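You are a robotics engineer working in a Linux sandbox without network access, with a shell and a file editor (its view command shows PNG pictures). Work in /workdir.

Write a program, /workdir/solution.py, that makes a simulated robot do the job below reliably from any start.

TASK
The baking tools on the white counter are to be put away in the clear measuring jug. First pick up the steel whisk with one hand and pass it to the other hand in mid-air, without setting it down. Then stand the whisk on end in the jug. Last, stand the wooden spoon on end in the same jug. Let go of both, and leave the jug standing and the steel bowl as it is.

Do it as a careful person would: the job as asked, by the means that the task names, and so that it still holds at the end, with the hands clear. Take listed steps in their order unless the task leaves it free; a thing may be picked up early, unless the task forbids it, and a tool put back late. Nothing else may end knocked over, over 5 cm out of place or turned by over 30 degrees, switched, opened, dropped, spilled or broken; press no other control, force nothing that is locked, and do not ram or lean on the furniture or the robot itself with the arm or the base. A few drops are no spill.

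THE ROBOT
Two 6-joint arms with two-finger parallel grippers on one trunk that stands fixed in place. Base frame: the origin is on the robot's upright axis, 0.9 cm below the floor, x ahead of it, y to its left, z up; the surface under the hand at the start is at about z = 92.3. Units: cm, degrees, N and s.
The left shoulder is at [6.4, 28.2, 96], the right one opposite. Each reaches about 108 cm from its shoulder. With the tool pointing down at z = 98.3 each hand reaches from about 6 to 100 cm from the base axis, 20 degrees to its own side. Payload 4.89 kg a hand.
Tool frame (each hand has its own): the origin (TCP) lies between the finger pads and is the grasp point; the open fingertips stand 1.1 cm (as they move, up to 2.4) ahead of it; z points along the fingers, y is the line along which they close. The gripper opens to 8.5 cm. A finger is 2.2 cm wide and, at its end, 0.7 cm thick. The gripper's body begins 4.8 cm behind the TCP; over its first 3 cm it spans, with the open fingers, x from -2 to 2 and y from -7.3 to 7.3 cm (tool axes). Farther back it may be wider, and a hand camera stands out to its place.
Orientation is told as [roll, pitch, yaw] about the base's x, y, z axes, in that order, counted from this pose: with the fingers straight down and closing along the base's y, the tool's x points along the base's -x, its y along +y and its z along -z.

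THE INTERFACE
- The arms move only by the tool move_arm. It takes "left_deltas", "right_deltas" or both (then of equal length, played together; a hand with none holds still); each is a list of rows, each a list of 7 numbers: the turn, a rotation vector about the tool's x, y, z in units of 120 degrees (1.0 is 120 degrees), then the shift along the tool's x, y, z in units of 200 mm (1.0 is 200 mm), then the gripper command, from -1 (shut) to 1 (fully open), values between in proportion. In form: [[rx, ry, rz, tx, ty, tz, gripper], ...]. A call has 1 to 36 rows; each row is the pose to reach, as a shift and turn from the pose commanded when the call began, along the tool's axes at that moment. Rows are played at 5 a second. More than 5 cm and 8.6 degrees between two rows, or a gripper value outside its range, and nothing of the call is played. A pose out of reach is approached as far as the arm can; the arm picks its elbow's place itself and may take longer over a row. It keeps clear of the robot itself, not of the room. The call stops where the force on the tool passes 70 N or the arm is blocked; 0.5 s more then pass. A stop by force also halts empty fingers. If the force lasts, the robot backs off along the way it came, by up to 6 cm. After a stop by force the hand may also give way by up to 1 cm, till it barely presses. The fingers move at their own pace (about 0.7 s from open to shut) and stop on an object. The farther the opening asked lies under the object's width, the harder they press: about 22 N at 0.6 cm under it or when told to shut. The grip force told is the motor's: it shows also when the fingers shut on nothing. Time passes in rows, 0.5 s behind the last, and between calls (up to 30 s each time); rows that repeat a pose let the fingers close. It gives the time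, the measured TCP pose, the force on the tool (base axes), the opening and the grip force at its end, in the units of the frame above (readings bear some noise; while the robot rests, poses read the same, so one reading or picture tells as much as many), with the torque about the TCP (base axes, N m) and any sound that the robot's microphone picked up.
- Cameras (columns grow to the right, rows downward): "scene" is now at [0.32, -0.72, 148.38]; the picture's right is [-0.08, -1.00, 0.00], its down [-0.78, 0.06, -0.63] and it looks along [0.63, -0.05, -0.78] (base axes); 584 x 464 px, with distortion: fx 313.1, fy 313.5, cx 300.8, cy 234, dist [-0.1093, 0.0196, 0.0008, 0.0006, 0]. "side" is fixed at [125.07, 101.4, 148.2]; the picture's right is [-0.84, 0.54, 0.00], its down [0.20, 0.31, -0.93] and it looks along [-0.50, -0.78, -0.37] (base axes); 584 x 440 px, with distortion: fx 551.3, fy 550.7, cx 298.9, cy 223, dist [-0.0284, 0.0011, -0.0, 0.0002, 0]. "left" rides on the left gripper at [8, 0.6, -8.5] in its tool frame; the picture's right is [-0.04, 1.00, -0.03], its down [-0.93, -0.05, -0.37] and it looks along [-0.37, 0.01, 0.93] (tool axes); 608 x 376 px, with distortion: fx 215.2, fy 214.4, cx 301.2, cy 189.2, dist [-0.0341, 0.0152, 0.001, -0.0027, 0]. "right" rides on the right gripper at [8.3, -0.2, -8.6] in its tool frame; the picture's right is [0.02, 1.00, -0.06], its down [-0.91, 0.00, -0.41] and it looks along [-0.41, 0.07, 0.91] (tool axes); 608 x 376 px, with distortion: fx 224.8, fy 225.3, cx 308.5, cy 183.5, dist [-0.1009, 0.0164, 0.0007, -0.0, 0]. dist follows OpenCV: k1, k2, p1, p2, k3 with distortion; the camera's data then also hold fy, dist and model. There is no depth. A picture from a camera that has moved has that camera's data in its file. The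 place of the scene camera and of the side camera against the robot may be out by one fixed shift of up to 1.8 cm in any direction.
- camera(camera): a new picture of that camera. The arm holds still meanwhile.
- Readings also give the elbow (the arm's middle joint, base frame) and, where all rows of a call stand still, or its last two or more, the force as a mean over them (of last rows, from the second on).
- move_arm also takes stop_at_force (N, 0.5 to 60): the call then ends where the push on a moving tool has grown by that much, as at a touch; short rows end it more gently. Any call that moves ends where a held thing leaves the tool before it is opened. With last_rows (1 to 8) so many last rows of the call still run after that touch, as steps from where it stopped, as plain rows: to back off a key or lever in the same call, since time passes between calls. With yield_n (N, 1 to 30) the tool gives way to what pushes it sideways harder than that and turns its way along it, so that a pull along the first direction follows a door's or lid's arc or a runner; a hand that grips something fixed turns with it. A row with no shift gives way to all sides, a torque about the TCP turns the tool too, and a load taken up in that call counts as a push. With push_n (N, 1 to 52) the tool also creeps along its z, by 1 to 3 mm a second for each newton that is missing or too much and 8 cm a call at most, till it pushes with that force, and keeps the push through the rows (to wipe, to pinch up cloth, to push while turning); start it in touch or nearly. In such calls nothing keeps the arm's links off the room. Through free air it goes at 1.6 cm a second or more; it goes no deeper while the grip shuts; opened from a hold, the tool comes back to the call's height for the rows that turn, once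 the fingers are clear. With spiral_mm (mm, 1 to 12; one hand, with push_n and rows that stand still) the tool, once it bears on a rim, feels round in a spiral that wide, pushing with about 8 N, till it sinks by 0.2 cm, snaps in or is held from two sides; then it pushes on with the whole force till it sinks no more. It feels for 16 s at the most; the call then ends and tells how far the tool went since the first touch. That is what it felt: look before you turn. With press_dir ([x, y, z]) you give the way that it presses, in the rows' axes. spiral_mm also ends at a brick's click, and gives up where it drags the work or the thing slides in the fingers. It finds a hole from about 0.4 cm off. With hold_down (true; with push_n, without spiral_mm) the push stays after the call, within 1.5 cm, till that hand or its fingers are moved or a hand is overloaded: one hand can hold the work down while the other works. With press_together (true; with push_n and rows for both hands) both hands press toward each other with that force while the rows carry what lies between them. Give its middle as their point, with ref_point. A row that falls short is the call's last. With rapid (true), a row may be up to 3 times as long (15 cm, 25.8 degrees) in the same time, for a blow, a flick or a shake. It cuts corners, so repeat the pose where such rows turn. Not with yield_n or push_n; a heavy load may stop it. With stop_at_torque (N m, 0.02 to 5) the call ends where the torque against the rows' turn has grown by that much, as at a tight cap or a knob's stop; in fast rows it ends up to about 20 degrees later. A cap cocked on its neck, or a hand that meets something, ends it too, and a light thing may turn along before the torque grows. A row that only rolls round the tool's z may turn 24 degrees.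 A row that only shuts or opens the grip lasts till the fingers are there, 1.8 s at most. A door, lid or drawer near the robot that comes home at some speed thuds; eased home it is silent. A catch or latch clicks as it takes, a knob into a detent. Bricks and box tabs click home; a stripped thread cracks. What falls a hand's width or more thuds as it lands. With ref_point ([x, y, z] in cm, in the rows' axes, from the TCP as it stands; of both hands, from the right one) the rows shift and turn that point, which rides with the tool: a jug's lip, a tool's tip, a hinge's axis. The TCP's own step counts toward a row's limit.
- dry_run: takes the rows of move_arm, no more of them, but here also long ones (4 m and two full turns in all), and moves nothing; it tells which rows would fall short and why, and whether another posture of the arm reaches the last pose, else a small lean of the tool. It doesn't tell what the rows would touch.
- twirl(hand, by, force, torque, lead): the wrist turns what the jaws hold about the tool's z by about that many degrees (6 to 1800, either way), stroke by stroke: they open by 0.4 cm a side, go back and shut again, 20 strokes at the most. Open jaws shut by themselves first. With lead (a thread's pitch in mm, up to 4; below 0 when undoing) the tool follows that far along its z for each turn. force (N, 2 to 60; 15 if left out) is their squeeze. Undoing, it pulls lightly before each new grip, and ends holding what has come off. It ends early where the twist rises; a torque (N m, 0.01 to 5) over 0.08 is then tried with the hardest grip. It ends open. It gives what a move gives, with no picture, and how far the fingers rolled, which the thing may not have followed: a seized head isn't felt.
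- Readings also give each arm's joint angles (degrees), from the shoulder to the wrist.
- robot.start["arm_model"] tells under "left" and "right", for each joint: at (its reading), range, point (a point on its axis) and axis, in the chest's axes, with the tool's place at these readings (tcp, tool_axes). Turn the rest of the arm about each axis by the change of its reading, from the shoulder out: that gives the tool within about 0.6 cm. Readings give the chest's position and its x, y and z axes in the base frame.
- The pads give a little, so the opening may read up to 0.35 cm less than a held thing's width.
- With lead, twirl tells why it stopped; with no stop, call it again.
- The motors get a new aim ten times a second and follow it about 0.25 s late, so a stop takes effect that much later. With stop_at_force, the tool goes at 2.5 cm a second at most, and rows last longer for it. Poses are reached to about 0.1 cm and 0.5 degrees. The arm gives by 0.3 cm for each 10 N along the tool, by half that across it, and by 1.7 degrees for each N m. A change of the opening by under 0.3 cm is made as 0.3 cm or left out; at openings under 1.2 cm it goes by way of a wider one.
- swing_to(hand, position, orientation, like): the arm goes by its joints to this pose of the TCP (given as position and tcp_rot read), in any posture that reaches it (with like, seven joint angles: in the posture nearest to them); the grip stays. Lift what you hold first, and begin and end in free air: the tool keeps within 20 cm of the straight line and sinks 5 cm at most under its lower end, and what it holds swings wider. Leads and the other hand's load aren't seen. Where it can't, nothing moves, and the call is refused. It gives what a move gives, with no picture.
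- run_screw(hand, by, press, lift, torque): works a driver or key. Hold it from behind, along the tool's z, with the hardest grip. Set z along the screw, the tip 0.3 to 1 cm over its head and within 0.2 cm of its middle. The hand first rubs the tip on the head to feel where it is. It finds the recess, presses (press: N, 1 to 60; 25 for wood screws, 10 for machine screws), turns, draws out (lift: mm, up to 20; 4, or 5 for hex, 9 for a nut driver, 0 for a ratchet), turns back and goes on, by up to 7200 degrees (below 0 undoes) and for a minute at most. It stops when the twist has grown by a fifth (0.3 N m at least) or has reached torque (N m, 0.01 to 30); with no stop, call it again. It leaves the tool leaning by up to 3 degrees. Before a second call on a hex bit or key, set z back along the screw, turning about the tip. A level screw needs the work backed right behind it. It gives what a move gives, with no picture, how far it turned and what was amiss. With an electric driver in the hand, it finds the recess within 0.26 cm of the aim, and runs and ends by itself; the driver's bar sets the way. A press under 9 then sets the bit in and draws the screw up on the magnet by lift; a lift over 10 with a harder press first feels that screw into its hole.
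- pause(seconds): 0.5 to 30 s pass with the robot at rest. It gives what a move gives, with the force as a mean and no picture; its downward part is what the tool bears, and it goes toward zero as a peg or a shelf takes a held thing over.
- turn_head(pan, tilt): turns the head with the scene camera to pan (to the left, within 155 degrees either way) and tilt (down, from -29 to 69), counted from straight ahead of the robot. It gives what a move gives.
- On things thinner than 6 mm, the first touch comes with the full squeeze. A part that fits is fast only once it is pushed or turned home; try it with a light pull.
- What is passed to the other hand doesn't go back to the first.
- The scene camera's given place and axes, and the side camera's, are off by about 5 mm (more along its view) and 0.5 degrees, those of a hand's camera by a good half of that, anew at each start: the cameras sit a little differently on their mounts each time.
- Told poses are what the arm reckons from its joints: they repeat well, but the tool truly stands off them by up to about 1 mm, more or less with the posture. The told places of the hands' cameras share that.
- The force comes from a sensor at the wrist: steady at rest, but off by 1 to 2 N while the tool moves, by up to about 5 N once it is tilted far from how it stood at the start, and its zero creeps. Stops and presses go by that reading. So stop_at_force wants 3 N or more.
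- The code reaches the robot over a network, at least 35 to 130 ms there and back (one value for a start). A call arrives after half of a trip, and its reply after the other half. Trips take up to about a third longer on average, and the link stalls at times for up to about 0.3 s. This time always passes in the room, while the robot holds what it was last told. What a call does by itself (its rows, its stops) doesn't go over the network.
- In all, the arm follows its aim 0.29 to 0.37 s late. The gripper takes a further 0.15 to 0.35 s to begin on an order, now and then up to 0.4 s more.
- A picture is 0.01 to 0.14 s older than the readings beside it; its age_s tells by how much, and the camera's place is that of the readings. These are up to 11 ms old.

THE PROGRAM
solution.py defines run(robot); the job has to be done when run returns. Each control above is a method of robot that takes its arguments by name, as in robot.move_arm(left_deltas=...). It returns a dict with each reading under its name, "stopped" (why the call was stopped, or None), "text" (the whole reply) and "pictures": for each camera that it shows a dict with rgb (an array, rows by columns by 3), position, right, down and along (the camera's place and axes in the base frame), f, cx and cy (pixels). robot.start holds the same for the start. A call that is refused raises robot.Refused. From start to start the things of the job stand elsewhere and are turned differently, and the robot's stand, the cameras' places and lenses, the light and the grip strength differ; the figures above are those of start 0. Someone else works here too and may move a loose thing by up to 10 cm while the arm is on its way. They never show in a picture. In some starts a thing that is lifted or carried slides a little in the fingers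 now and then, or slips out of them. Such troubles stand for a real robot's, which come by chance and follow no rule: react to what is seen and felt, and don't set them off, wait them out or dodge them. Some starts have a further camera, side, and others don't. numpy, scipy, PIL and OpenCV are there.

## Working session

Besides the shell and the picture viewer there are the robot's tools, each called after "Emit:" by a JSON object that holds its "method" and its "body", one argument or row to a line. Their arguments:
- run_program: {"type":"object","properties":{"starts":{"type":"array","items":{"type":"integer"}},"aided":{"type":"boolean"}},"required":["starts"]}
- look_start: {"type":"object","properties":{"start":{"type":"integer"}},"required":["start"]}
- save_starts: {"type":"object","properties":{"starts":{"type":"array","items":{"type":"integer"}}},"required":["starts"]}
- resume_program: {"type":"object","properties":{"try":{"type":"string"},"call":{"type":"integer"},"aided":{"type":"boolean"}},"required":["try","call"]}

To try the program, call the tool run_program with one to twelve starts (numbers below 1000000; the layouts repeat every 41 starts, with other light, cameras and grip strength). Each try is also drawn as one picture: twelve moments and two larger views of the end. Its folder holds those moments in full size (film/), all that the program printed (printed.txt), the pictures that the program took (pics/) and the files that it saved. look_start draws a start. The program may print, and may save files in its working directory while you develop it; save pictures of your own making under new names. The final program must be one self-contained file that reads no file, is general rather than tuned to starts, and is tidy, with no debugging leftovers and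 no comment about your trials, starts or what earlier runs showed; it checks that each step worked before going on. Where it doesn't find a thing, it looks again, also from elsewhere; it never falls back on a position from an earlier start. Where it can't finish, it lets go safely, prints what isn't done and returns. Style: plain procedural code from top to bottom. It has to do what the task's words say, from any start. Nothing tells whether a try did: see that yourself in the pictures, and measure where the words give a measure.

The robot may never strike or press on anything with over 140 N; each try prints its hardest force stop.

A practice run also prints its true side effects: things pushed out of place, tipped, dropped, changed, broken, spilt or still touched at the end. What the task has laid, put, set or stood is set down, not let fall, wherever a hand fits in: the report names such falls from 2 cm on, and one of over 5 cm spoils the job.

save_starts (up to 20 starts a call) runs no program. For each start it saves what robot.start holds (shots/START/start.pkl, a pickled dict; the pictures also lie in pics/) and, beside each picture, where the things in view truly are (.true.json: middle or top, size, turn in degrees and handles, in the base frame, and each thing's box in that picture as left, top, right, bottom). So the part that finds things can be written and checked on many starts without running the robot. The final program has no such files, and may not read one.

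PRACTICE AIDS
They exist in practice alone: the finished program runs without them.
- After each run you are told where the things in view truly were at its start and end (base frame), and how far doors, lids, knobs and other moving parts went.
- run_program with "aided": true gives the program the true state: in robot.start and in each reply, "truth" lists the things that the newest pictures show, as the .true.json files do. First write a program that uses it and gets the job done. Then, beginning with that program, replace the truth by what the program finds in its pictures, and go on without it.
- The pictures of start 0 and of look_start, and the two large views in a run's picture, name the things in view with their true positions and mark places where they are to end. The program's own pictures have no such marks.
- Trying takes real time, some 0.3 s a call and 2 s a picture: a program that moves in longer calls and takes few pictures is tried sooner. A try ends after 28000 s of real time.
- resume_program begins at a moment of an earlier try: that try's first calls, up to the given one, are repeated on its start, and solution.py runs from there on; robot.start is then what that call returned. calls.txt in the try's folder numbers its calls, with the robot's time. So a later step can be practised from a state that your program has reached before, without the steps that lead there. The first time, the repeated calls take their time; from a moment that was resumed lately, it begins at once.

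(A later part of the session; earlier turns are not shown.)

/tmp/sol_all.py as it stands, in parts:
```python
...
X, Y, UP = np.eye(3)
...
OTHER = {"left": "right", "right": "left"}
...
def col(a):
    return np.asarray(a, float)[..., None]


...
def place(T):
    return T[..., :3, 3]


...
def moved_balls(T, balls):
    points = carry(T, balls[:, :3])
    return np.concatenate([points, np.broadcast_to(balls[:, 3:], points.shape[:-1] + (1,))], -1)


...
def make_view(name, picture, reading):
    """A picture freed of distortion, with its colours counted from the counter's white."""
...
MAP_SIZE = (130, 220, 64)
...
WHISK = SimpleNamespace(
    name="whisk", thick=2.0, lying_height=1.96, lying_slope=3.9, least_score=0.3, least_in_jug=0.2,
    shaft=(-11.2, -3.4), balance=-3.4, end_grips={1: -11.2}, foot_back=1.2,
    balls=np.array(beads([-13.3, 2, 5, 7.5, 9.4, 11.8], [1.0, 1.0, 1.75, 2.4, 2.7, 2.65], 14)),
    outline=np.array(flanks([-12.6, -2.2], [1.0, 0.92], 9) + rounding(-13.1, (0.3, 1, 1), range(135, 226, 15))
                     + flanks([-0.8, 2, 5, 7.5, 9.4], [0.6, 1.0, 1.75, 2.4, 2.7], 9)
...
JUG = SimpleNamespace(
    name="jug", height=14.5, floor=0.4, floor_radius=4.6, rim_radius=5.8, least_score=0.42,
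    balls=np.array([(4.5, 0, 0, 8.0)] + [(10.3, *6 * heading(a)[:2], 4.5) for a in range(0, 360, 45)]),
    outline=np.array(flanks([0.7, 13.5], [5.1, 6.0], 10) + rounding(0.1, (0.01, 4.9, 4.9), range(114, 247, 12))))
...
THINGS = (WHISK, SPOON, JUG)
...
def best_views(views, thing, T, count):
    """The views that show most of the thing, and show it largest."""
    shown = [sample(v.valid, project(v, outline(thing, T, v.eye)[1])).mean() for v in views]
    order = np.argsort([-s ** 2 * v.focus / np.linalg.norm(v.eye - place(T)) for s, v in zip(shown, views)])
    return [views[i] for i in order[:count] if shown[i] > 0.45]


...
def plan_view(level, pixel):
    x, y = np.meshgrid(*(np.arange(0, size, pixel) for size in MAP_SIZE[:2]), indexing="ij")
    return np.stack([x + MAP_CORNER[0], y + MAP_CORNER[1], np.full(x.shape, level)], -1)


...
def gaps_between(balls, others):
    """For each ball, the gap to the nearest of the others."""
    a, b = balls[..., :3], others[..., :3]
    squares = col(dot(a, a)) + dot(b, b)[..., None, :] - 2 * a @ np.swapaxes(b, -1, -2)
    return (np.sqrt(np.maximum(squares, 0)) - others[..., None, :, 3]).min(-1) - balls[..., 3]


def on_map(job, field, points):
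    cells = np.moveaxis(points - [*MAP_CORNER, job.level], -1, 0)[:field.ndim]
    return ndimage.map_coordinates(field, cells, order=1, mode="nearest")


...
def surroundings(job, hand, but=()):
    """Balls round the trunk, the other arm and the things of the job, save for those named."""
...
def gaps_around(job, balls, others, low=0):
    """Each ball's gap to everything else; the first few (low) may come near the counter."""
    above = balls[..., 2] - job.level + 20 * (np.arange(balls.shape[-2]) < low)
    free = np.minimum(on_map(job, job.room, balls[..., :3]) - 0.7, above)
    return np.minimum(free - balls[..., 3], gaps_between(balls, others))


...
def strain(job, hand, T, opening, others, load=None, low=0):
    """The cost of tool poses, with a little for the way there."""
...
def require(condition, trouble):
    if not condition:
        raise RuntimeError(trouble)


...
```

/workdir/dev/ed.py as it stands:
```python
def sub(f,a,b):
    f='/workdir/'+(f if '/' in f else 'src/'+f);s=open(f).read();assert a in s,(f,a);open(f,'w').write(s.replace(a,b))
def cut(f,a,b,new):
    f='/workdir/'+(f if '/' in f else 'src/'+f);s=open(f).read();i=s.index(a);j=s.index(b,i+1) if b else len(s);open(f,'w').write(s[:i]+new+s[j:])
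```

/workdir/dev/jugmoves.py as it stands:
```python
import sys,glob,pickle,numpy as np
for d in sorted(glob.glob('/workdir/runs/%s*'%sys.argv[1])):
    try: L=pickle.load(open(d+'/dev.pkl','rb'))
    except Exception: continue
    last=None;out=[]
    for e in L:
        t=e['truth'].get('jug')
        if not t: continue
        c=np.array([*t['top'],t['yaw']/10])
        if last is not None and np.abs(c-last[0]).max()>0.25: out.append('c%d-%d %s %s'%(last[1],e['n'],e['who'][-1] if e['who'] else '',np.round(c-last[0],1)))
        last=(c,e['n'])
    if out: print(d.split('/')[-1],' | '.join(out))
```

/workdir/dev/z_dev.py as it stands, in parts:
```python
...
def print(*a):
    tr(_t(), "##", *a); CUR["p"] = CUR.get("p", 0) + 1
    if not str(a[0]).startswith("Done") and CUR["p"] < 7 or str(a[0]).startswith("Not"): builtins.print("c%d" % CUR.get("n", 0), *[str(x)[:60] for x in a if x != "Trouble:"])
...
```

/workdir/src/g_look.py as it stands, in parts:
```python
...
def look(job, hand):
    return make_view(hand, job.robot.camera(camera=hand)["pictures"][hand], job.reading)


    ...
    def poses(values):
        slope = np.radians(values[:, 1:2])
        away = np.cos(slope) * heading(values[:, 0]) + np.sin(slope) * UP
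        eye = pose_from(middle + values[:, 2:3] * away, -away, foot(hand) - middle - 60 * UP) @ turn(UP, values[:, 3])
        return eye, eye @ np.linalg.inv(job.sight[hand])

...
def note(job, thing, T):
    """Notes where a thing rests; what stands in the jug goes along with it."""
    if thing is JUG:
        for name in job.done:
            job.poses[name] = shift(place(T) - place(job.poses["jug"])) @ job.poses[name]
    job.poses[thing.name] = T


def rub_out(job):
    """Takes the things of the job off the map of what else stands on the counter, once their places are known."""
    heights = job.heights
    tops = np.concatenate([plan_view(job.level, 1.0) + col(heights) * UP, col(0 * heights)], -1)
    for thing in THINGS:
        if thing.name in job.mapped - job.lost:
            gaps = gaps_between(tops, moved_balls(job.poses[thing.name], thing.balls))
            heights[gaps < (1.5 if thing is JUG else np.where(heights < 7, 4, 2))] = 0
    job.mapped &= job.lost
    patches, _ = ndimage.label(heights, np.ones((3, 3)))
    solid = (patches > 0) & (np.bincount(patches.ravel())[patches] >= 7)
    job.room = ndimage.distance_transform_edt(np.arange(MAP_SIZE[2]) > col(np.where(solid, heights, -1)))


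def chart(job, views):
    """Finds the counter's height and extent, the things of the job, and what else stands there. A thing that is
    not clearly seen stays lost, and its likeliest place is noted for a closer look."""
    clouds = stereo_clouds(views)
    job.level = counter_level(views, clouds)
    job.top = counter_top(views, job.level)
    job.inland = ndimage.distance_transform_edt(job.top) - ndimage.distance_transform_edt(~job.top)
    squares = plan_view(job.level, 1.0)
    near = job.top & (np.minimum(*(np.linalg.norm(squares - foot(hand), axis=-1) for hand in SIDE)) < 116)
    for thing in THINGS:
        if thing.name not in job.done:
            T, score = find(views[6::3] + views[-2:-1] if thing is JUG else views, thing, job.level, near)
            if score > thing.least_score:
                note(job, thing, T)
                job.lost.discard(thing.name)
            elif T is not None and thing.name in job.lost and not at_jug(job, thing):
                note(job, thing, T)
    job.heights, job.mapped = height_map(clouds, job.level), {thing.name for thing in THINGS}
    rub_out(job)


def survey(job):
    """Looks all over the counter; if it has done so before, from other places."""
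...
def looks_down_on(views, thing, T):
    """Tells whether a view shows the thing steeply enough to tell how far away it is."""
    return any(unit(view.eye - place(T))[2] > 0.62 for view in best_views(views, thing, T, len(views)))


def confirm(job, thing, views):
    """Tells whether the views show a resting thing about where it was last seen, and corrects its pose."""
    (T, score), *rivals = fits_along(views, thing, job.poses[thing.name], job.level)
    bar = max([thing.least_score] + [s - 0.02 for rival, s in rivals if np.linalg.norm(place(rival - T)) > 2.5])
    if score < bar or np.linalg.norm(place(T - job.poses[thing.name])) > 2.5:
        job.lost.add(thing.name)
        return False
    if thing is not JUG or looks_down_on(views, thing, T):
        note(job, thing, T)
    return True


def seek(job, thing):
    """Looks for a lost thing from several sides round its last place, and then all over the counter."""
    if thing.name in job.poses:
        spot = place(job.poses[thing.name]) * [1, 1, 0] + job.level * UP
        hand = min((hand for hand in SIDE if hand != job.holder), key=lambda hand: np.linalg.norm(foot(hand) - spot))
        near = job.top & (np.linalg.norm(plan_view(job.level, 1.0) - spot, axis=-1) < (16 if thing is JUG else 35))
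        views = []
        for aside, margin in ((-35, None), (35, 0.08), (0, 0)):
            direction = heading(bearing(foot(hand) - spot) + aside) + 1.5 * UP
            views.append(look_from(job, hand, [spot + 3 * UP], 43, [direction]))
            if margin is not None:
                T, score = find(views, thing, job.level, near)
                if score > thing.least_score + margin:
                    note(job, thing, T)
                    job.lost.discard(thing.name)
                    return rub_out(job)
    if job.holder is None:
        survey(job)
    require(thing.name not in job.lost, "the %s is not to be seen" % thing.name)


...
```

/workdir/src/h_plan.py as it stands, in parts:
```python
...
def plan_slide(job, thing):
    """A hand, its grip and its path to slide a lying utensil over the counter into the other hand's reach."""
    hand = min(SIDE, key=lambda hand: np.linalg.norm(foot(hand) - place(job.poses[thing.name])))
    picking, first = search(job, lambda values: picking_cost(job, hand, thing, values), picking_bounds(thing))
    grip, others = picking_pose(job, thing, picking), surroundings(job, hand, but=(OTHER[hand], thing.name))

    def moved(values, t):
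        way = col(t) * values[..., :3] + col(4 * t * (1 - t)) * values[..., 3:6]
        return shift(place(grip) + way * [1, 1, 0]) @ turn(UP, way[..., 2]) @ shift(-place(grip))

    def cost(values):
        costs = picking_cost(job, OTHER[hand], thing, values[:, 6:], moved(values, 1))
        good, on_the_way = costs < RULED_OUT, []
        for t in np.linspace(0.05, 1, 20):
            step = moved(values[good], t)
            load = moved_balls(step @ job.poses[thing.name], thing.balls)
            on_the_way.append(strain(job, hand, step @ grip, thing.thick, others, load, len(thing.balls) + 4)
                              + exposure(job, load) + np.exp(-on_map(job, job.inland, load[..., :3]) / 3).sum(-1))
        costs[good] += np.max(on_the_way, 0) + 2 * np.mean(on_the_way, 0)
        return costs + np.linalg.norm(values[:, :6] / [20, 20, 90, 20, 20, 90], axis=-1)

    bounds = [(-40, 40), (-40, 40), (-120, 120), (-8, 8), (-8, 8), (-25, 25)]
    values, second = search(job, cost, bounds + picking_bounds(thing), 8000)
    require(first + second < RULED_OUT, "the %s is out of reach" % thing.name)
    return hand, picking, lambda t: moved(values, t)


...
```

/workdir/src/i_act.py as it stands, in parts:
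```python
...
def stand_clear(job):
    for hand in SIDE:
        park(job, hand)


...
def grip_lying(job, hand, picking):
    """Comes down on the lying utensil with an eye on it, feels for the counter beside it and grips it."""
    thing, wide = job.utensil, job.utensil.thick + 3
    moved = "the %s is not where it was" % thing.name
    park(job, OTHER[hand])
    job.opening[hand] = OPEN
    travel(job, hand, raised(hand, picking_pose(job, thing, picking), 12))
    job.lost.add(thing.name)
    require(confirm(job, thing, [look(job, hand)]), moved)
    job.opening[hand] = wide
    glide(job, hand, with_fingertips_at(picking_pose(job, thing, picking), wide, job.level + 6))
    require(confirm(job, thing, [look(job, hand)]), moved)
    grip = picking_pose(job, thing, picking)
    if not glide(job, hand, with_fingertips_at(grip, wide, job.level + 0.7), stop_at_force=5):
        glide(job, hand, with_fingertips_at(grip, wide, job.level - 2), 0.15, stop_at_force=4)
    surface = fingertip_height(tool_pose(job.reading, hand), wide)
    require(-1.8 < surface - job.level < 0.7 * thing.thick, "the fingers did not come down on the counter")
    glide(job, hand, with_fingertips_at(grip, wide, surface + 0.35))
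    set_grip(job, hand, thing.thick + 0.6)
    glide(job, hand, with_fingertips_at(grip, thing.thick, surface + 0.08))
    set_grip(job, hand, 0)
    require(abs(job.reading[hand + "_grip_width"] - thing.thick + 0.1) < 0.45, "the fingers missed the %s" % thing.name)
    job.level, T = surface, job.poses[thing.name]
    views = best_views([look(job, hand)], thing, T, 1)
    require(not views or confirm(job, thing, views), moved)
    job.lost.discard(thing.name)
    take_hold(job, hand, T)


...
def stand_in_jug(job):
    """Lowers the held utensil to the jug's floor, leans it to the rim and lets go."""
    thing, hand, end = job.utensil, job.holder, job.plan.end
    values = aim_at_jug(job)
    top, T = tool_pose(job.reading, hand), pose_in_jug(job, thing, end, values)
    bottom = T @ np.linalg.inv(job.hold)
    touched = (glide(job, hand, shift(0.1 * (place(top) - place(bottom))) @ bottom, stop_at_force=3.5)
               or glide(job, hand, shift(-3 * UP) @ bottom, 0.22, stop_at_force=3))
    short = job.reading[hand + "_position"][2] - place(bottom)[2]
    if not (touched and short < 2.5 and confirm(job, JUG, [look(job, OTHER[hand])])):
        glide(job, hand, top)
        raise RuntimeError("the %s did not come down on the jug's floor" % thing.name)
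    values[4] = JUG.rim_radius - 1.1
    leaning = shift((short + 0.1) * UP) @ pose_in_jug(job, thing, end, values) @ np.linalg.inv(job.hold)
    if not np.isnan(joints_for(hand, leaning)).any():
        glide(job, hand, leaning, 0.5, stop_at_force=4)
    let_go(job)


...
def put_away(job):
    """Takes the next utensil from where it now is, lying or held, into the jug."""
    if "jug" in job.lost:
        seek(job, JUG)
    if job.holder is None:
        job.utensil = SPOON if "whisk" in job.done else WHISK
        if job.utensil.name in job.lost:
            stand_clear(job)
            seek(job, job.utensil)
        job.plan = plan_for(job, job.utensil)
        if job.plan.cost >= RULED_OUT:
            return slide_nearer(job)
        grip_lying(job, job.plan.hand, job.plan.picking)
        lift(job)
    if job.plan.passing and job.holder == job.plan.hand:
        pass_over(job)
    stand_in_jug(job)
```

Emit:
{"method": "run_program", "body": {
  "starts": [268,269,289,308,309,310,317,350,351,392],
  "aided": true
}}

```text
start 268: the program ran to its end; ended at 282 s after 134 calls; force stops 0; side effects: none; picture: runs/024_start268/film.png
truly, at the start (base frame, cm): whisk middle [56.5, -3.0, 93.4], turned -151.0 degrees; jug top [88.4, 28.3, 91.2], turned 47.0 degrees; wooden spoon middle [88.2, -9.0, 91.5], turned 56.0 degrees; lid middle [85.5, 11.3, 101.1], turned -71.0 degrees; measuring jug middle [89.4, 29.4, 98.0], turned 47.0 degrees; can of soup middle [72.3, -9.5, 96.3], turned -62.0 degrees
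truly, at the end (base frame, cm): whisk middle [88.8, 31.5, 103.7], turned -92.0 degrees; jug top [88.4, 28.3, 91.2], turned 47.0 degrees; wooden spoon middle [84.3, 24.7, 103.9], turned -106.0 degrees; bag of flour middle [71.4, -41.5, 100.3], turned 90.0 degrees
truly, parts that move: top peninsula drawer slides from 0 (shut) to 380 (open) mm: 0 at the start, 0 to 0 on the way, 0 at the end; middle peninsula drawer slides from 0 (shut) to 380 (open) mm: 0 at the start, 0 to 0 on the way, 0 at the end
c48 the whisk slipped out of the fingers

start 269: the program ran to its end; ended at 334 s after 157 calls; force stops 0; side effects: none; picture: runs/024_start269/film.png
truly, at the start (base frame, cm): whisk middle [78.6, 39.6, 93.1], turned -56.0 degrees; jug top [71.8, 76.4, 90.8], turned -19.0 degrees; wooden spoon middle [59.8, 60.0, 91.2], turned -175.0 degrees; gingerbread ornament middle [37.3, 77.0, 98.5], turned -83.0 degrees; lid middle [57.8, 33.6, 100.8], turned 7.0 degrees; measuring jug middle [73.2, 75.9, 97.7], turned -19.0 degrees; choc spread jar middle [57.8, 33.6, 95.9], turned 7.0 degrees
truly, at the end (base frame, cm): whisk middle [66.3, 76.6, 102.6], turned -9.0 degrees; jug top [70.6, 76.6, 90.8], turned -10.0 degrees; wooden spoon middle [73.4, 80.1, 104.0], turned 18.0 degrees; lid middle [57.8, 33.6, 100.8], turned 7.0 degrees; gingerbread ornament middle [37.3, 77.0, 98.5], turned -83.0 degrees; choc spread jar middle [57.8, 33.6, 95.9], turned 7.0 degrees
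truly, parts that move: top peninsula drawer slides from 0 (shut) to 380 (open) mm: 0 at the start, 0 to 0 on the way, 0 at the end; middle peninsula drawer slides from 0 (shut) to 380 (open) mm: 0 at the start, 0 to 0 on the way, 0 at the end
c88 the jug is not where it was
c132 the spoon did not come down on the jug's floor

start 289: the program ran to its end; ended at 302 s after 148 calls; force stops 0; side effects: none; picture: runs/024_start289/film.png
truly, at the start (base frame, cm): whisk middle [81.4, -1.1, 94.2], turned 31.0 degrees; jug top [96.3, 18.6, 91.9], turned 49.0 degrees; wooden spoon middle [103.0, -6.5, 92.3], turned 91.0 degrees; candy-striped tree ornament middle [70.7, 12.9, 100.3], turned 169.0 degrees
truly, at the end (base frame, cm): whisk middle [92.4, 18.7, 104.6], turned -25.0 degrees; jug top [96.4, 18.5, 91.9], turned 49.0 degrees; wooden spoon middle [96.5, 23.5, 106.2], turned -73.0 degrees
truly, parts that move: top peninsula drawer slides from 0 (shut) to 380 (open) mm: 0 at the start, 0 to 0 on the way, 0 at the end
c97 the spoon slipped out of the fingers

start 308: the program ran to its end; ended at 260 s after 118 calls; force stops 0; side effects: none; picture: runs/024_start308/film.png
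truly, at the start (base frame, cm): whisk middle [47.6, 35.0, 94.6], turned -19.0 degrees; jug top [51.7, 87.0, 92.4], turned -131.0 degrees; wooden spoon middle [43.5, 57.3, 92.8], turned 154.0 degrees; mild mustard bottle middle [73.1, 53.0, 101.2], turned -91.0 degrees
truly, at the end (base frame, cm): whisk middle [53.4, 83.2, 104.5], turned 108.0 degrees; jug top [51.9, 86.8, 92.4], turned -132.0 degrees; wooden spoon middle [47.7, 89.1, 105.8], turned -67.0 degrees; mild mustard bottle middle [73.1, 53.0, 101.2], turned -91.0 degrees; measuring jug middle [50.9, 85.7, 99.2], turned -132.0 degrees
truly, parts that move: top peninsula drawer slides from 0 (shut) to 380 (open) mm: 0 at the start, 0 to 0 on the way, 0 at the end; middle peninsula drawer slides from 0 (shut) to 380 (open) mm: 0 at the start, 0 to 0 on the way, 0 at the end
c91 the jug is not where it was

start 309: the program ran to its end; ended at 258 s after 124 calls; force stops 0; side effects: none; picture: runs/024_start309/film.png
truly, at the start (base frame, cm): whisk middle [56.5, -3.0, 93.4], turned -151.0 degrees; jug top [88.4, 28.3, 91.2], turned 47.0 degrees; wooden spoon middle [88.2, -9.0, 91.5], turned 56.0 degrees
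truly, at the end (base frame, cm): whisk middle [87.3, 31.0, 103.9], turned -79.0 degrees; jug top [88.3, 28.3, 91.2], turned 47.0 degrees; wooden spoon middle [92.5, 26.6, 104.2], turned -54.0 degrees; bag of flour middle [71.4, -41.5, 100.3], turned 90.0 degrees
truly, parts that move: top peninsula drawer slides from 0 (shut) to 380 (open) mm: 0 at the start, 0 to 0 on the way, 0 at the end; middle peninsula drawer slides from 0 (shut) to 380 (open) mm: 0 at the start, 0 to 0 on the way, 0 at the end
c39 the whisk is not where it was

start 310: the program ran to its end; ended at 134 s after 66 calls; force stops 0; side effects: none; picture: runs/024_start310/film.png
truly, at the start (base frame, cm): whisk middle [78.6, 39.6, 93.1], turned -56.0 degrees; jug top [71.8, 76.4, 90.8], turned -19.0 degrees; wooden spoon middle [59.8, 60.0, 91.2], turned -175.0 degrees; gingerbread ornament middle [37.3, 77.0, 98.5], turned -83.0 degrees; measuring jug middle [73.2, 75.9, 97.7], turned -19.0 degrees; lid middle [57.8, 33.6, 100.8], turned 7.0 degrees; top peninsula drawer middle [49.3, 65.1, 76.1], slid to 0.0 (shut 0.0, open 38.0); choc spread jar middle [57.8, 33.6, 95.9], turned 7.0 degrees
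truly, at the end (base frame, cm): whisk middle [78.6, 39.6, 93.1], turned -56.0 degrees; jug top [71.8, 76.4, 90.8], turned -19.0 degrees; wooden spoon middle [59.8, 60.0, 91.2], turned -175.0 degrees; gingerbread ornament middle [37.3, 77.0, 98.5], turned -83.0 degrees; lid middle [57.8, 33.6, 100.8], turned 7.0 degrees; choc spread jar middle [57.8, 33.6, 95.9], turned 7.0 degrees
truly, parts that move: top peninsula drawer slides from 0 (shut) to 380 (open) mm: 0 at the start, 0 to 0 on the way, 0 at the end
c34 the whisk is out of reach
c40 the whisk is out of reach
c45 the whisk is out of reach
c50 the whisk is out of reach
c55 the whisk is out of reach
c60 the whisk is out of reach
c66 Not done: the whisk does not stand in the jug.
c66 Not done: the spoon does not stand in the jug.

start 317: the program ran to its end; ended at 234 s after 115 calls; force stops 0; side effects: none; picture: runs/024_start317/film.png
truly, at the start (base frame, cm): whisk middle [59.4, 2.5, 94.7], turned 51.0 degrees; jug top [103.2, 15.8, 92.5], turned 49.0 degrees; wooden spoon middle [73.3, -3.3, 92.8], turned -120.0 degrees; bag of sugar middle [77.7, -29.2, 99.3], turned 113.0 degrees; snowflake ornament middle [83.9, 34.1, 100.1], turned -19.0 degrees
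truly, at the end (base frame, cm): whisk middle [99.7, 15.8, 104.9], turned -9.0 degrees; jug top [103.2, 15.8, 92.5], turned 49.0 degrees; wooden spoon middle [99.7, 18.8, 105.8], turned -11.0 degrees
truly, parts that move: top peninsula drawer slides from 0 (shut) to 380 (open) mm: 0 at the start, 0 to 0 on the way, 0 at the end

start 350: the program ran to its end; ended at 328 s after 154 calls; force stops 0; side effects: none; picture: runs/024_start350/film.png
truly, at the start (base frame, cm): whisk middle [56.5, -3.0, 93.4], turned -151.0 degrees; jug top [88.4, 28.3, 91.2], turned 47.0 degrees; wooden spoon middle [88.2, -9.0, 91.5], turned 56.0 degrees; can of soup middle [72.3, -9.5, 96.3], turned -62.0 degrees; lid middle [85.5, 11.3, 101.1], turned -71.0 degrees; measuring jug middle [89.4, 29.4, 98.0], turned 47.0 degrees; bag of flour middle [71.4, -41.5, 100.3], turned 90.0 degrees; choc spread jar middle [85.5, 11.3, 96.3], turned -71.0 degrees
truly, at the end (base frame, cm): whisk middle [88.2, 31.1, 103.8], turned -86.0 degrees; jug top [88.4, 28.3, 91.2], turned 47.0 degrees; wooden spoon middle [83.7, 26.9, 104.4], turned -125.0 degrees; bag of flour middle [71.4, -41.5, 100.3], turned 90.0 degrees
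truly, parts that move: top peninsula drawer slides from 0 (shut) to 380 (open) mm: 0 at the start, 0 to 0 on the way, 0 at the end; middle peninsula drawer slides from 0 (shut) to 380 (open) mm: 0 at the start, 0 to 0 on the way, 0 at the end
c47 the whisk slipped out of the fingers
c106 the spoon slipped out of the fingers

start 351: the program ran to its end; ended at 288 s after 127 calls; force stops 0; side effects: none; picture: runs/024_start351/film.png
truly, at the start (base frame, cm): whisk middle [78.6, 39.6, 93.1], turned -56.0 degrees; jug top [71.8, 76.4, 90.8], turned -19.0 degrees; wooden spoon middle [59.8, 60.0, 91.2], turned -175.0 degrees; lid middle [57.8, 33.6, 100.8], turned 7.0 degrees; gingerbread ornament middle [37.3, 77.0, 98.5], turned -83.0 degrees; measuring jug middle [73.2, 75.9, 97.7], turned -19.0 degrees; choc spread jar middle [57.8, 33.6, 95.9], turned 7.0 degrees
truly, at the end (base frame, cm): whisk middle [72.1, 79.5, 103.6], turned -75.0 degrees; jug top [71.8, 76.4, 90.8], turned -19.0 degrees; wooden spoon middle [71.1, 72.2, 103.7], turned -69.0 degrees; lid middle [57.8, 33.6, 100.8], turned 7.0 degrees; gingerbread ornament middle [37.3, 77.0, 98.5], turned -83.0 degrees; choc spread jar middle [57.8, 33.6, 95.9], turned 7.0 degrees
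truly, parts that move: top peninsula drawer slides from 0 (shut) to 380 (open) mm: 0 at the start, 0 to 0 on the way, 0 at the end

start 392: the program ran to its end; ended at 276 s after 126 calls; force stops 0; side effects: none; picture: runs/024_start392/film.png
truly, at the start (base frame, cm): whisk middle [78.6, 39.6, 93.1], turned -56.0 degrees; jug top [71.8, 76.4, 90.8], turned -19.0 degrees; wooden spoon middle [59.8, 60.0, 91.2], turned -175.0 degrees; lid middle [57.8, 33.6, 100.8], turned 7.0 degrees; gingerbread ornament middle [37.3, 77.0, 98.5], turned -83.0 degrees; choc spread jar middle [57.8, 33.6, 95.9], turned 7.0 degrees; measuring jug middle [73.2, 75.9, 97.7], turned -19.0 degrees; top peninsula drawer middle [49.3, 65.1, 76.1], slid to 0.0 (shut 0.0, open 38.0)
truly, at the end (base frame, cm): whisk middle [67.4, 77.4, 102.4], turned -7.0 degrees; jug top [71.7, 76.5, 90.8], turned -18.0 degrees; wooden spoon middle [73.7, 72.5, 104.0], turned -28.0 degrees; lid middle [57.8, 33.6, 100.8], turned 7.0 degrees; gingerbread ornament middle [37.3, 77.0, 98.5], turned -83.0 degrees; choc spread jar middle [57.8, 33.6, 95.9], turned 7.0 degrees
truly, parts that move: top peninsula drawer slides from 0 (shut) to 380 (open) mm: 0 at the start, 0 to 0 on the way, 0 at the end
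```

```bash
cd /workdir; grep -v -E "travel|look_from" runs/024_start310/trace.txt | sed -n 3,26p | cut -c1-170; echo; grep -B14 -A1 "## Trouble" runs/024_start269/trace.txt | grep -v -E "^ fit" | cut -c1-170; echo;  grep -B12 -A1 "## Trouble" runs/024_start308/trace.txt | grep -v -E "^ fit" | cut -c1-170; OMP_NUM_THREADS=1 python3 dev/jugmoves.py 024 | cut -c1-200; python3 - <<'E'
import pickle
D=pickle.load(open('/workdir/runs/024_start310/job.pkl','rb'))
print('\n'.join(''.join('%x'%min(15,int(h)) if h else '.' for h in r) for r in D['heights'][52:84,120:160]))
E
```

```text
[4 c2 cpu0] SEEK jug
 find whisk 16 0.40 whisk at [77.7 40.3 92.9] dir [0.6 -0.8 0.1] errH [-1. -0.2 0.6] errC [-1.1 -0.4 -0.1]
 find spoon 16 0.57 spoon at [59.7 59.9 91.6] dir [-1. -0.1 0.] errH [0.1 0.1 0.6] errC [0.1 0.1 0.4]
 find jug 5 0.72 jug at [71.8 76.4 90.9] err [0. 0. 0.5]
[32 c34 cpu16] survey level 90.95
[32 c34 cpu16] seek jug at [71.8 76.4 90.9] err [0. 0. 0.5]
[32 c34 cpu16] plan whisk left end 1 pass True [-3.4 7.5 1. 0.2] cost 1000001.2
 search plan_slide [-11.2 4.2 -0.5 0.6] 0.79
 search plan_slide [-30.3 -12.4 -64.6 -4.4 2.9 11.8 -7.1 -22.5 2.1 0.6] 104.54
[32 c34 cpu19] ## Trouble: the whisk is out of reach
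[55 c36 cpu19] SEEK whisk
 find whisk 2 0.49 whisk at [77.9 40.5 92.9] dir [0.6 -0.8 0.1] errH [-1.1 0.1 0.6] errC [-1.2 -0. -0.1]
[61 c40 cpu21] seek whisk at [77.9 40.5 92.9] dir [0.6 -0.8 0.1] errH [-1.1 0.1 0.6] errC [-1.2 -0. -0.1]
[61 c40 cpu21] plan whisk left end 1 pass True [-3.4 7.5 0.8 0.9] cost 1000001.1
 search plan_slide [-11.2 2.8 -0.4 0.7] 0.75
 search plan_slide [0.5 -21.7 -33.1 2.1 -5.4 4.7 -11. -45. 2.2 0.7] 104.31
[61 c40 cpu23] ## Trouble: the whisk is out of reach
[68 c41 cpu23] SEEK whisk
 find whisk 2 0.48 whisk at [77.9 40.6 92.9] dir [0.6 -0.8 0.1] errH [-1.2 0.2 0.6] errC [-1.3 -0. -0.1]
[73 c45 cpu26] seek whisk at [77.9 40.6 92.9] dir [0.6 -0.8 0.1] errH [-1.2 0.2 0.6] errC [-1.3 -0. -0.1]
[73 c45 cpu26] plan whisk left end 1 pass True [-3.4 7. 1. 0.5] cost 1000001.1
 search plan_slide [-11.1 2.5 -0.5 0.3] 0.74
 search plan_slide [0.4 -18.1 -29. 4.7 -3.1 6.4 -6.5 -45. 2.7 0.] 104.12
[73 c45 cpu29] ## Trouble: the whisk is out of reach

[159 c84 cpu27] r park/travel 23 [42.5 -22.7 131.1] F [0.6 -1. 1.2] w 2.03 4.52 
 search aim_at_jug [176.7 1.2 0. -46.4 3.6 0.2] 0.82
[165 c85 cpu28] l aim_at_jug/travel 19 [63.5 77.2 135.1] F [1. 0.1 -1.9] w 2.03 4.52 
 search look_from [-120.4 19.2 45.6 66.5] 1.35
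[170 c86 cpu28] r look_from/travel 23 [59.3 45. 122.5] F [-0.2 -1.4 -1.1] w 2.03 8.51 
[170 c88 cpu28] hold before whisk at [67.8 77.1 124.6] dir [0.4 -0. -0.9] errH [-1.7 0.1 -0.1] errC [-1.8 0.4 -0.8]
[170 c88 cpu29] hold after None whisk at [67.4 77.6 124.2] dir [0.3 0. -0.9] errH [-1.4 -0.2 -0.1] errC [-1.5 -0.5 -0.8]
[170 c88 cpu29] confirm False 0.81 jug at [72.4 76.8 89.7] err [0.6 0.4 -0.7]
[170 c88 cpu29] ## Trouble: the jug is not where it was
[170 c88 cpu29] SEEK jug
--
[259 c127 cpu38] hold after None spoon at [75.7 76.2 126.4] dir [0.3 0.1 0.9] errH [-0.5 -0.1 -0.7] errC [-0.4 -0.1 -0.7]
[259 c127 cpu38] confirm True 0.79 jug at [70.4 76.6 90.4] err [-0.4 -0.1 -0.]
[259 c127 cpu39] in_jug True whisk at [66.4 77.1 103.] dir [0.6 -0.1 -0.8] errH [-0.4 0.4 -0.8] errC [-0.5 -0.1 -0.]
[262 c128 cpu39] l aim_at_jug/glide 6 [75.6 73. 126.8] F [2.8 -0.7 -1.7] w 1.08 8.51 
[268 c129 cpu39] l stand_in_jug/glide 10 [74.1 72.8 111.5] F [2.3 -0.8 -1.8] w 1.08 8.51 
[271 c130 cpu39] l stand_in_jug/glide 24 [74.1 72.7 109.8] F [2.4 -1. -0.4] w 1.08 8.51 row 10 : 
[271 c131 cpu39] confirm False 0.00 jug at [70.4 76.6 90.4] err [-0.4 -0.1 -0.]
[274 c132 cpu39] l stand_in_jug/glide 11 [75.5 73. 126.9] F [2.6 -0.8 -1.9] w 1.08 8.51 
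[274 c132 cpu39] ## Trouble: the spoon did not come down on the jug's floor
[274 c132 cpu39] SEEK jug

[183 c88 cpu29] l aim_at_jug/travel 12 [44.6 90.7 138.5] F [2.3 -0.2 3.] w 1.25 8.51 
 search look_from [-83.7 12.9 50.1 -81.8] 2.53
[189 c89 cpu29] r look_from/travel 24 [48.5 49.2 124.4] F [0.2 0.8 0.1] w 1.25 8.51 
[189 c91 cpu30] hold before spoon at [47.7 88.8 127.5] dir [0.1 -0.3 -0.9] errH [0.4 -0. -0.] errC [0.5 0.1 -0.1]
[189 c91 cpu30] hold after None spoon at [47.7 88.8 127.5] dir [0.1 -0.3 -0.9] errH [0.4 -0. -0.] errC [0.5 0.1 -0.1]
[189 c91 cpu30] confirm False 0.36 jug at [51.6 86.7 91.9] err [-0.3 -0.1 -0.1]
[189 c91 cpu30] ## Trouble: the jug is not where it was
[189 c91 cpu30] SEEK jug
024_start269 c101-107 check_jug [-1.   0.3  0.   0.6] | c143-147 stand_in_jug [-0.2 -0.1  0.   0.3]
..........87............................
...........76...........................
........................................
........................................
........................................
........................................
........................................
........................................
........................................
..............4......4..................
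...............4........................
.............4..........................
........................................
........................................
........................................
........................................
........................................
........................................
........................................
............77..........................
.........77...7.........................
............88..........................
...........8..7.........................
.............7..........................
.........7..............................
........................................
................................cc.ba...
...............................ccccbb...
..............................ccccccb...
.............................cccbccb9...
.............................ccbbb4.....
............................cccbb44.....
```

```bash
cd /workdir; grep -E "seek jug|find jug" runs/024_start269/trace.txt runs/024_start308/trace.txt | cut -c1-150; cat > /tmp/e.py <<'E'
from ed import *
cut('g_look.py','def rub_out(','def chart(','''def rub_out(job):
    """Takes the things of the job off the map of what else stands on the counter, once their places are known,
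    and with them the specks that lie wholly close to them."""
    heights, touching = job.heights, np.ones((3, 3))
    tops = np.concatenate([plan_view(job.level, 1.0) + col(heights) * UP, col(0 * heights)], -1)
    for thing in THINGS:
        if thing.name in job.mapped - job.lost:
            gaps = gaps_between(tops, moved_balls(job.poses[thing.name], thing.balls))
            reach = 1.5 if thing is JUG else np.where(heights < 7, 4, 2)
            patches, _ = ndimage.label(heights * (gaps > reach), touching)
            heights *= (patches > 0) & np.isin(patches, patches[gaps > np.max(reach) + 2.5])
    job.mapped &= job.lost
    patches, _ = ndimage.label(heights, touching)
    solid = (patches > 0) & (np.bincount(patches.ravel())[patches] >= 7)
    job.room = ndimage.distance_transform_edt(np.arange(MAP_SIZE[2]) > col(np.where(solid, heights, -1)))


''')
cut('g_look.py','''    if score < bar or np.linalg.norm(place(T - job.poses''','def seek(','''    exact = thing is not JUG or looks_down_on(views, thing, T)
    if score < bar or np.linalg.norm(place(T - job.poses[thing.name])) > (2.5 if exact else 4):
        job.lost.add(thing.name)
        return False
    if exact:
        note(job, thing, T)
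    return True


def has_moved(job, hand, thing):
    """Tells whether a hand's camera shows the place where a thing rested, but not the thing in it."""
    views = best_views([look(job, hand)], thing, job.poses[thing.name], 1)
    return bool(views) and not confirm(job, thing, views)


''')
sub('i_act.py','''    views = best_views([look(job, hand)], thing, T, 1)
    require(not views or confirm(job, thing, views), moved)
''','''    require(not has_moved(job, hand, thing), moved)
''')
sub('i_act.py','''    if not (touched and short < 2.5 and confirm(job, JUG, [look(job, OTHER[hand])])):
''','''    if not touched or short > 2.5 or has_moved(job, OTHER[hand], JUG):
''')
sub('i_act.py','''        if job.utensil.name in job.lost:
            stand_clear(job)
''','''        if job.rounds_since_grip == 4:
            survey(job)
        if job.utensil.name in job.lost:
            stand_clear(job)
''')
sub('h_plan.py','''
    def moved(values, t):
        way = col(t)''','''    balls = thing.balls.copy()
    balls[:, 3] += np.minimum(gaps_around(job, moved_balls(job.poses[thing.name], balls), others, len(balls)) - 1, 0)

    def moved(values, t):
        way = col(t)''')
sub('h_plan.py','''            load = moved_balls(step @ job.poses[thing.name], thing.balls)
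            on_the_way.append(strain(job, hand, step @ grip, thing.thick, others, load, len(thing.balls) + 4)
''','''            load = moved_balls(step @ job.poses[thing.name], balls)
            on_the_way.append(strain(job, hand, step @ grip, thing.thick, others, load, len(balls) + 4)
''')
sub('h_plan.py','''over the counter into the other hand's reach."""''','''over the counter into the other hand's reach.
    Where the utensil already lies against something, it may stay as close."""''')
E
PYTHONPATH=dev python3 /tmp/e.py; awk 'length>120' src/*.py; cat > /tmp/z.py <<'E'
import sys;sys.path.insert(0,'/workdir/dev')
from load import *
from multiprocessing import Pool
def one(run):
    L=pickle.load(open('/workdir/runs/%s/dev.pkl'%run,'rb'))[:16];V=[make_view(e['cam'],e['pic'],e['reading']) for e in L]
    job=SimpleNamespace(poses={},lost={t.name for t in THINGS},done=set(),reading=L[-1]['reading'])
    chart(job,V);out=[run,job.lost]
    if job.lost: return out
    for seed in range(3):
        job.random=np.random.default_rng(seed)
        try: hand,picking,moved=plan_slide(job,WHISK)
        except RuntimeError as e: out.append(str(e));continue
        B=moved_balls(moved(np.linspace(0,1,100))@job.poses['whisk'],WHISK.balls)
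        out.append('gap %.1f inland %.1f'%(gaps_around(job,B,surroundings(job,hand,but=('right','whisk')),99).min(),on_map(job,job.inland,B[...,:3]).min()))
    return out
R=[f.split('/')[-2] for f in sorted(glob.glob('/workdir/runs/*/dev.pkl')) if int(f.split('/')[-2].split('start')[1])%41==23][-8:]
with Pool(2) as p:
    for o in p.map(one,R): print(o)
E
OMP_NUM_THREADS=1 python3 /tmp/z.py
```

```text
runs/024_start269/trace.txt: find jug 5 0.75 jug at [72.4 76.8 89.7] err [0.6 0.4 -0.7]
runs/024_start269/trace.txt:[30 c34 cpu16] seek jug at [72.4 76.8 89.7] err [0.6 0.4 -0.7]
runs/024_start269/trace.txt: find jug 2 0.62 jug at [70.9 75.4 91.3] err [-0.9 -1. 0.9]
runs/024_start269/trace.txt:[174 c92 cpu30] seek jug at [70.9 75.4 91.3] err [-0.9 -1. 0.9]
runs/024_start269/trace.txt: find jug 2 0.49 jug at [70.3 76.4 90.4] err [-0.5 -0.3 -0.]
runs/024_start269/trace.txt: find jug 3 0.48 jug at [70.4 76.5 90.4] err [-0.4 -0.2 -0.]
runs/024_start269/trace.txt:[281 c138 cpu41] seek jug at [70.4 76.5 90.4] err [-0.4 -0.2 -0.]
runs/024_start308/trace.txt: find jug 5 0.56 jug at [51.5 86.8 91.8] err [-0.2 -0.2 -0.2]
runs/024_start308/trace.txt:[34 c34 cpu16] seek jug at [51.5 86.8 91.8] err [-0.2 -0.2 -0.2]
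runs/024_start308/trace.txt: find jug 2 0.65 jug at [51.5 86.7 92.] err [-0.4 -0.1 -0.]
runs/024_start308/trace.txt:[196 c95 cpu31] seek jug at [51.5 86.7 92.] err [-0.4 -0.1 -0.]
['011_start23', set(), 'gap 5.1 inland 5.1', 'gap 2.9 inland 3.3', 'gap 4.5 inland 6.2']
['012_start23', set(), 'gap 6.1 inland 5.4', 'gap 3.5 inland 6.4', 'gap 4.9 inland 6.2']
['012_start64', set(), 'gap 4.0 inland 4.1', 'gap 6.5 inland 5.0', 'gap 3.4 inland 5.8']
['017_start228', set(), 'gap 5.5 inland 5.2', 'gap 3.8 inland 4.5', 'gap 3.6 inland 5.5']
['024_start269', {'whisk'}]
['024_start310', set(), 'gap 5.0 inland 4.0', 'gap 4.2 inland 3.3', 'gap 3.5 inland 5.4']
['024_start351', set(), 'gap 5.7 inland 4.9', 'gap 4.8 inland 5.6', 'gap 4.2 inland 6.7']
['024_start392', set(), 'gap 5.2 inland 4.7', 'gap 5.5 inland 5.3', 'gap 3.4 inland 6.5']
```

```bash
cd /workdir && ls && ls src dev && wc -l src/*.py && cat dev/build.sh
```

```text
data
dev
pics
runs
shots
solution.py
src
start0
dev:
base.py
build.sh
cache.py
cachejug.py
cands.py
ed.py
endpics.py
ends.py
evalfind.py
evalhold.py
evaljug.py
fake.py
falsew.py
final_v1.py
final_v2.py
fsum.sh
gapsum.sh
injug.py
injug2.py
jugmoves.py
jugpics.py
load.py
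maps.py
mk.py
mkjobs.py
mont.py
pics.py
plotrun.py
profhold.py
slips.py
tryw.py
unaided.py
util.py
z_dev.py
zoom.py

src:
a_kin.py
b_body.py
c_view.py
d_map.py
e_find.py
f_room.py
g_look.py
h_plan.py
i_act.py
j_run.py
  123 src/a_kin.py
   43 src/b_body.py
   63 src/c_view.py
   79 src/d_map.py
  284 src/e_find.py
  202 src/f_room.py
  223 src/g_look.py
  226 src/h_plan.py
  227 src/i_act.py
   34 src/j_run.py
 1504 total
#!/bin/bash
# build.sh [dev|final] [extra]
cd /workdir; cat src/*.py > solution.py
if [ "$1" != final ]; then cat dev/z_dev.py >> solution.py; [ -n "$2" ] && echo -e "$2" >> solution.py; fi
python3 -c "import ast;ast.parse(open('solution.py').read())" && wc -l solution.py
```

```bash
cd /workdir && cat src/j_run.py
```

```text
def attempt(job, step):
    try:
        step(job)
    except (RuntimeError, job.robot.Refused) as trouble:
        print("Trouble:", trouble)


def run(robot):
    start = robot.start
    job = SimpleNamespace(
        robot=robot, reading=start, random=np.random.default_rng(0), opening={hand: OPEN for hand in SIDE},
        sight={hand: line_of_sight(start, hand) for hand in SIDE},
        ahead=(bearing(np.add(start["left_position"], start["right_position"])) + start["head pan, tilt"][0]) / 2,
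        level=ARM_FOOT[2], room=np.full(MAP_SIZE, 50.0), top=None, inland=None, heights=None, mapped=set(),
        poses={}, lost={thing.name for thing in THINGS}, done=set(),
        utensil=None, plan=None, holder=None, hold=None, taker=None, rounds_since_grip=0)
    attempt(job, rise)
    for _ in range(24):
        attempt(job, lay_down if job.holder and job.rounds_since_grip >= 3 else put_away)
        attempt(job, free_hands)
        attempt(job, check_jug)
        job.rounds_since_grip += 1
        if len(job.done) == len(UTENSILS) or job.rounds_since_grip >= 7:
            break
    if job.holder:
        attempt(job, lay_down)
    attempt(job, stand_clear)
    for thing in UTENSILS:
        if thing.name in job.done:
            print("Done: the %s stands in the jug." % thing.name)
        else:
            print("Not done: the %s does not stand in the jug." % thing.name)
```

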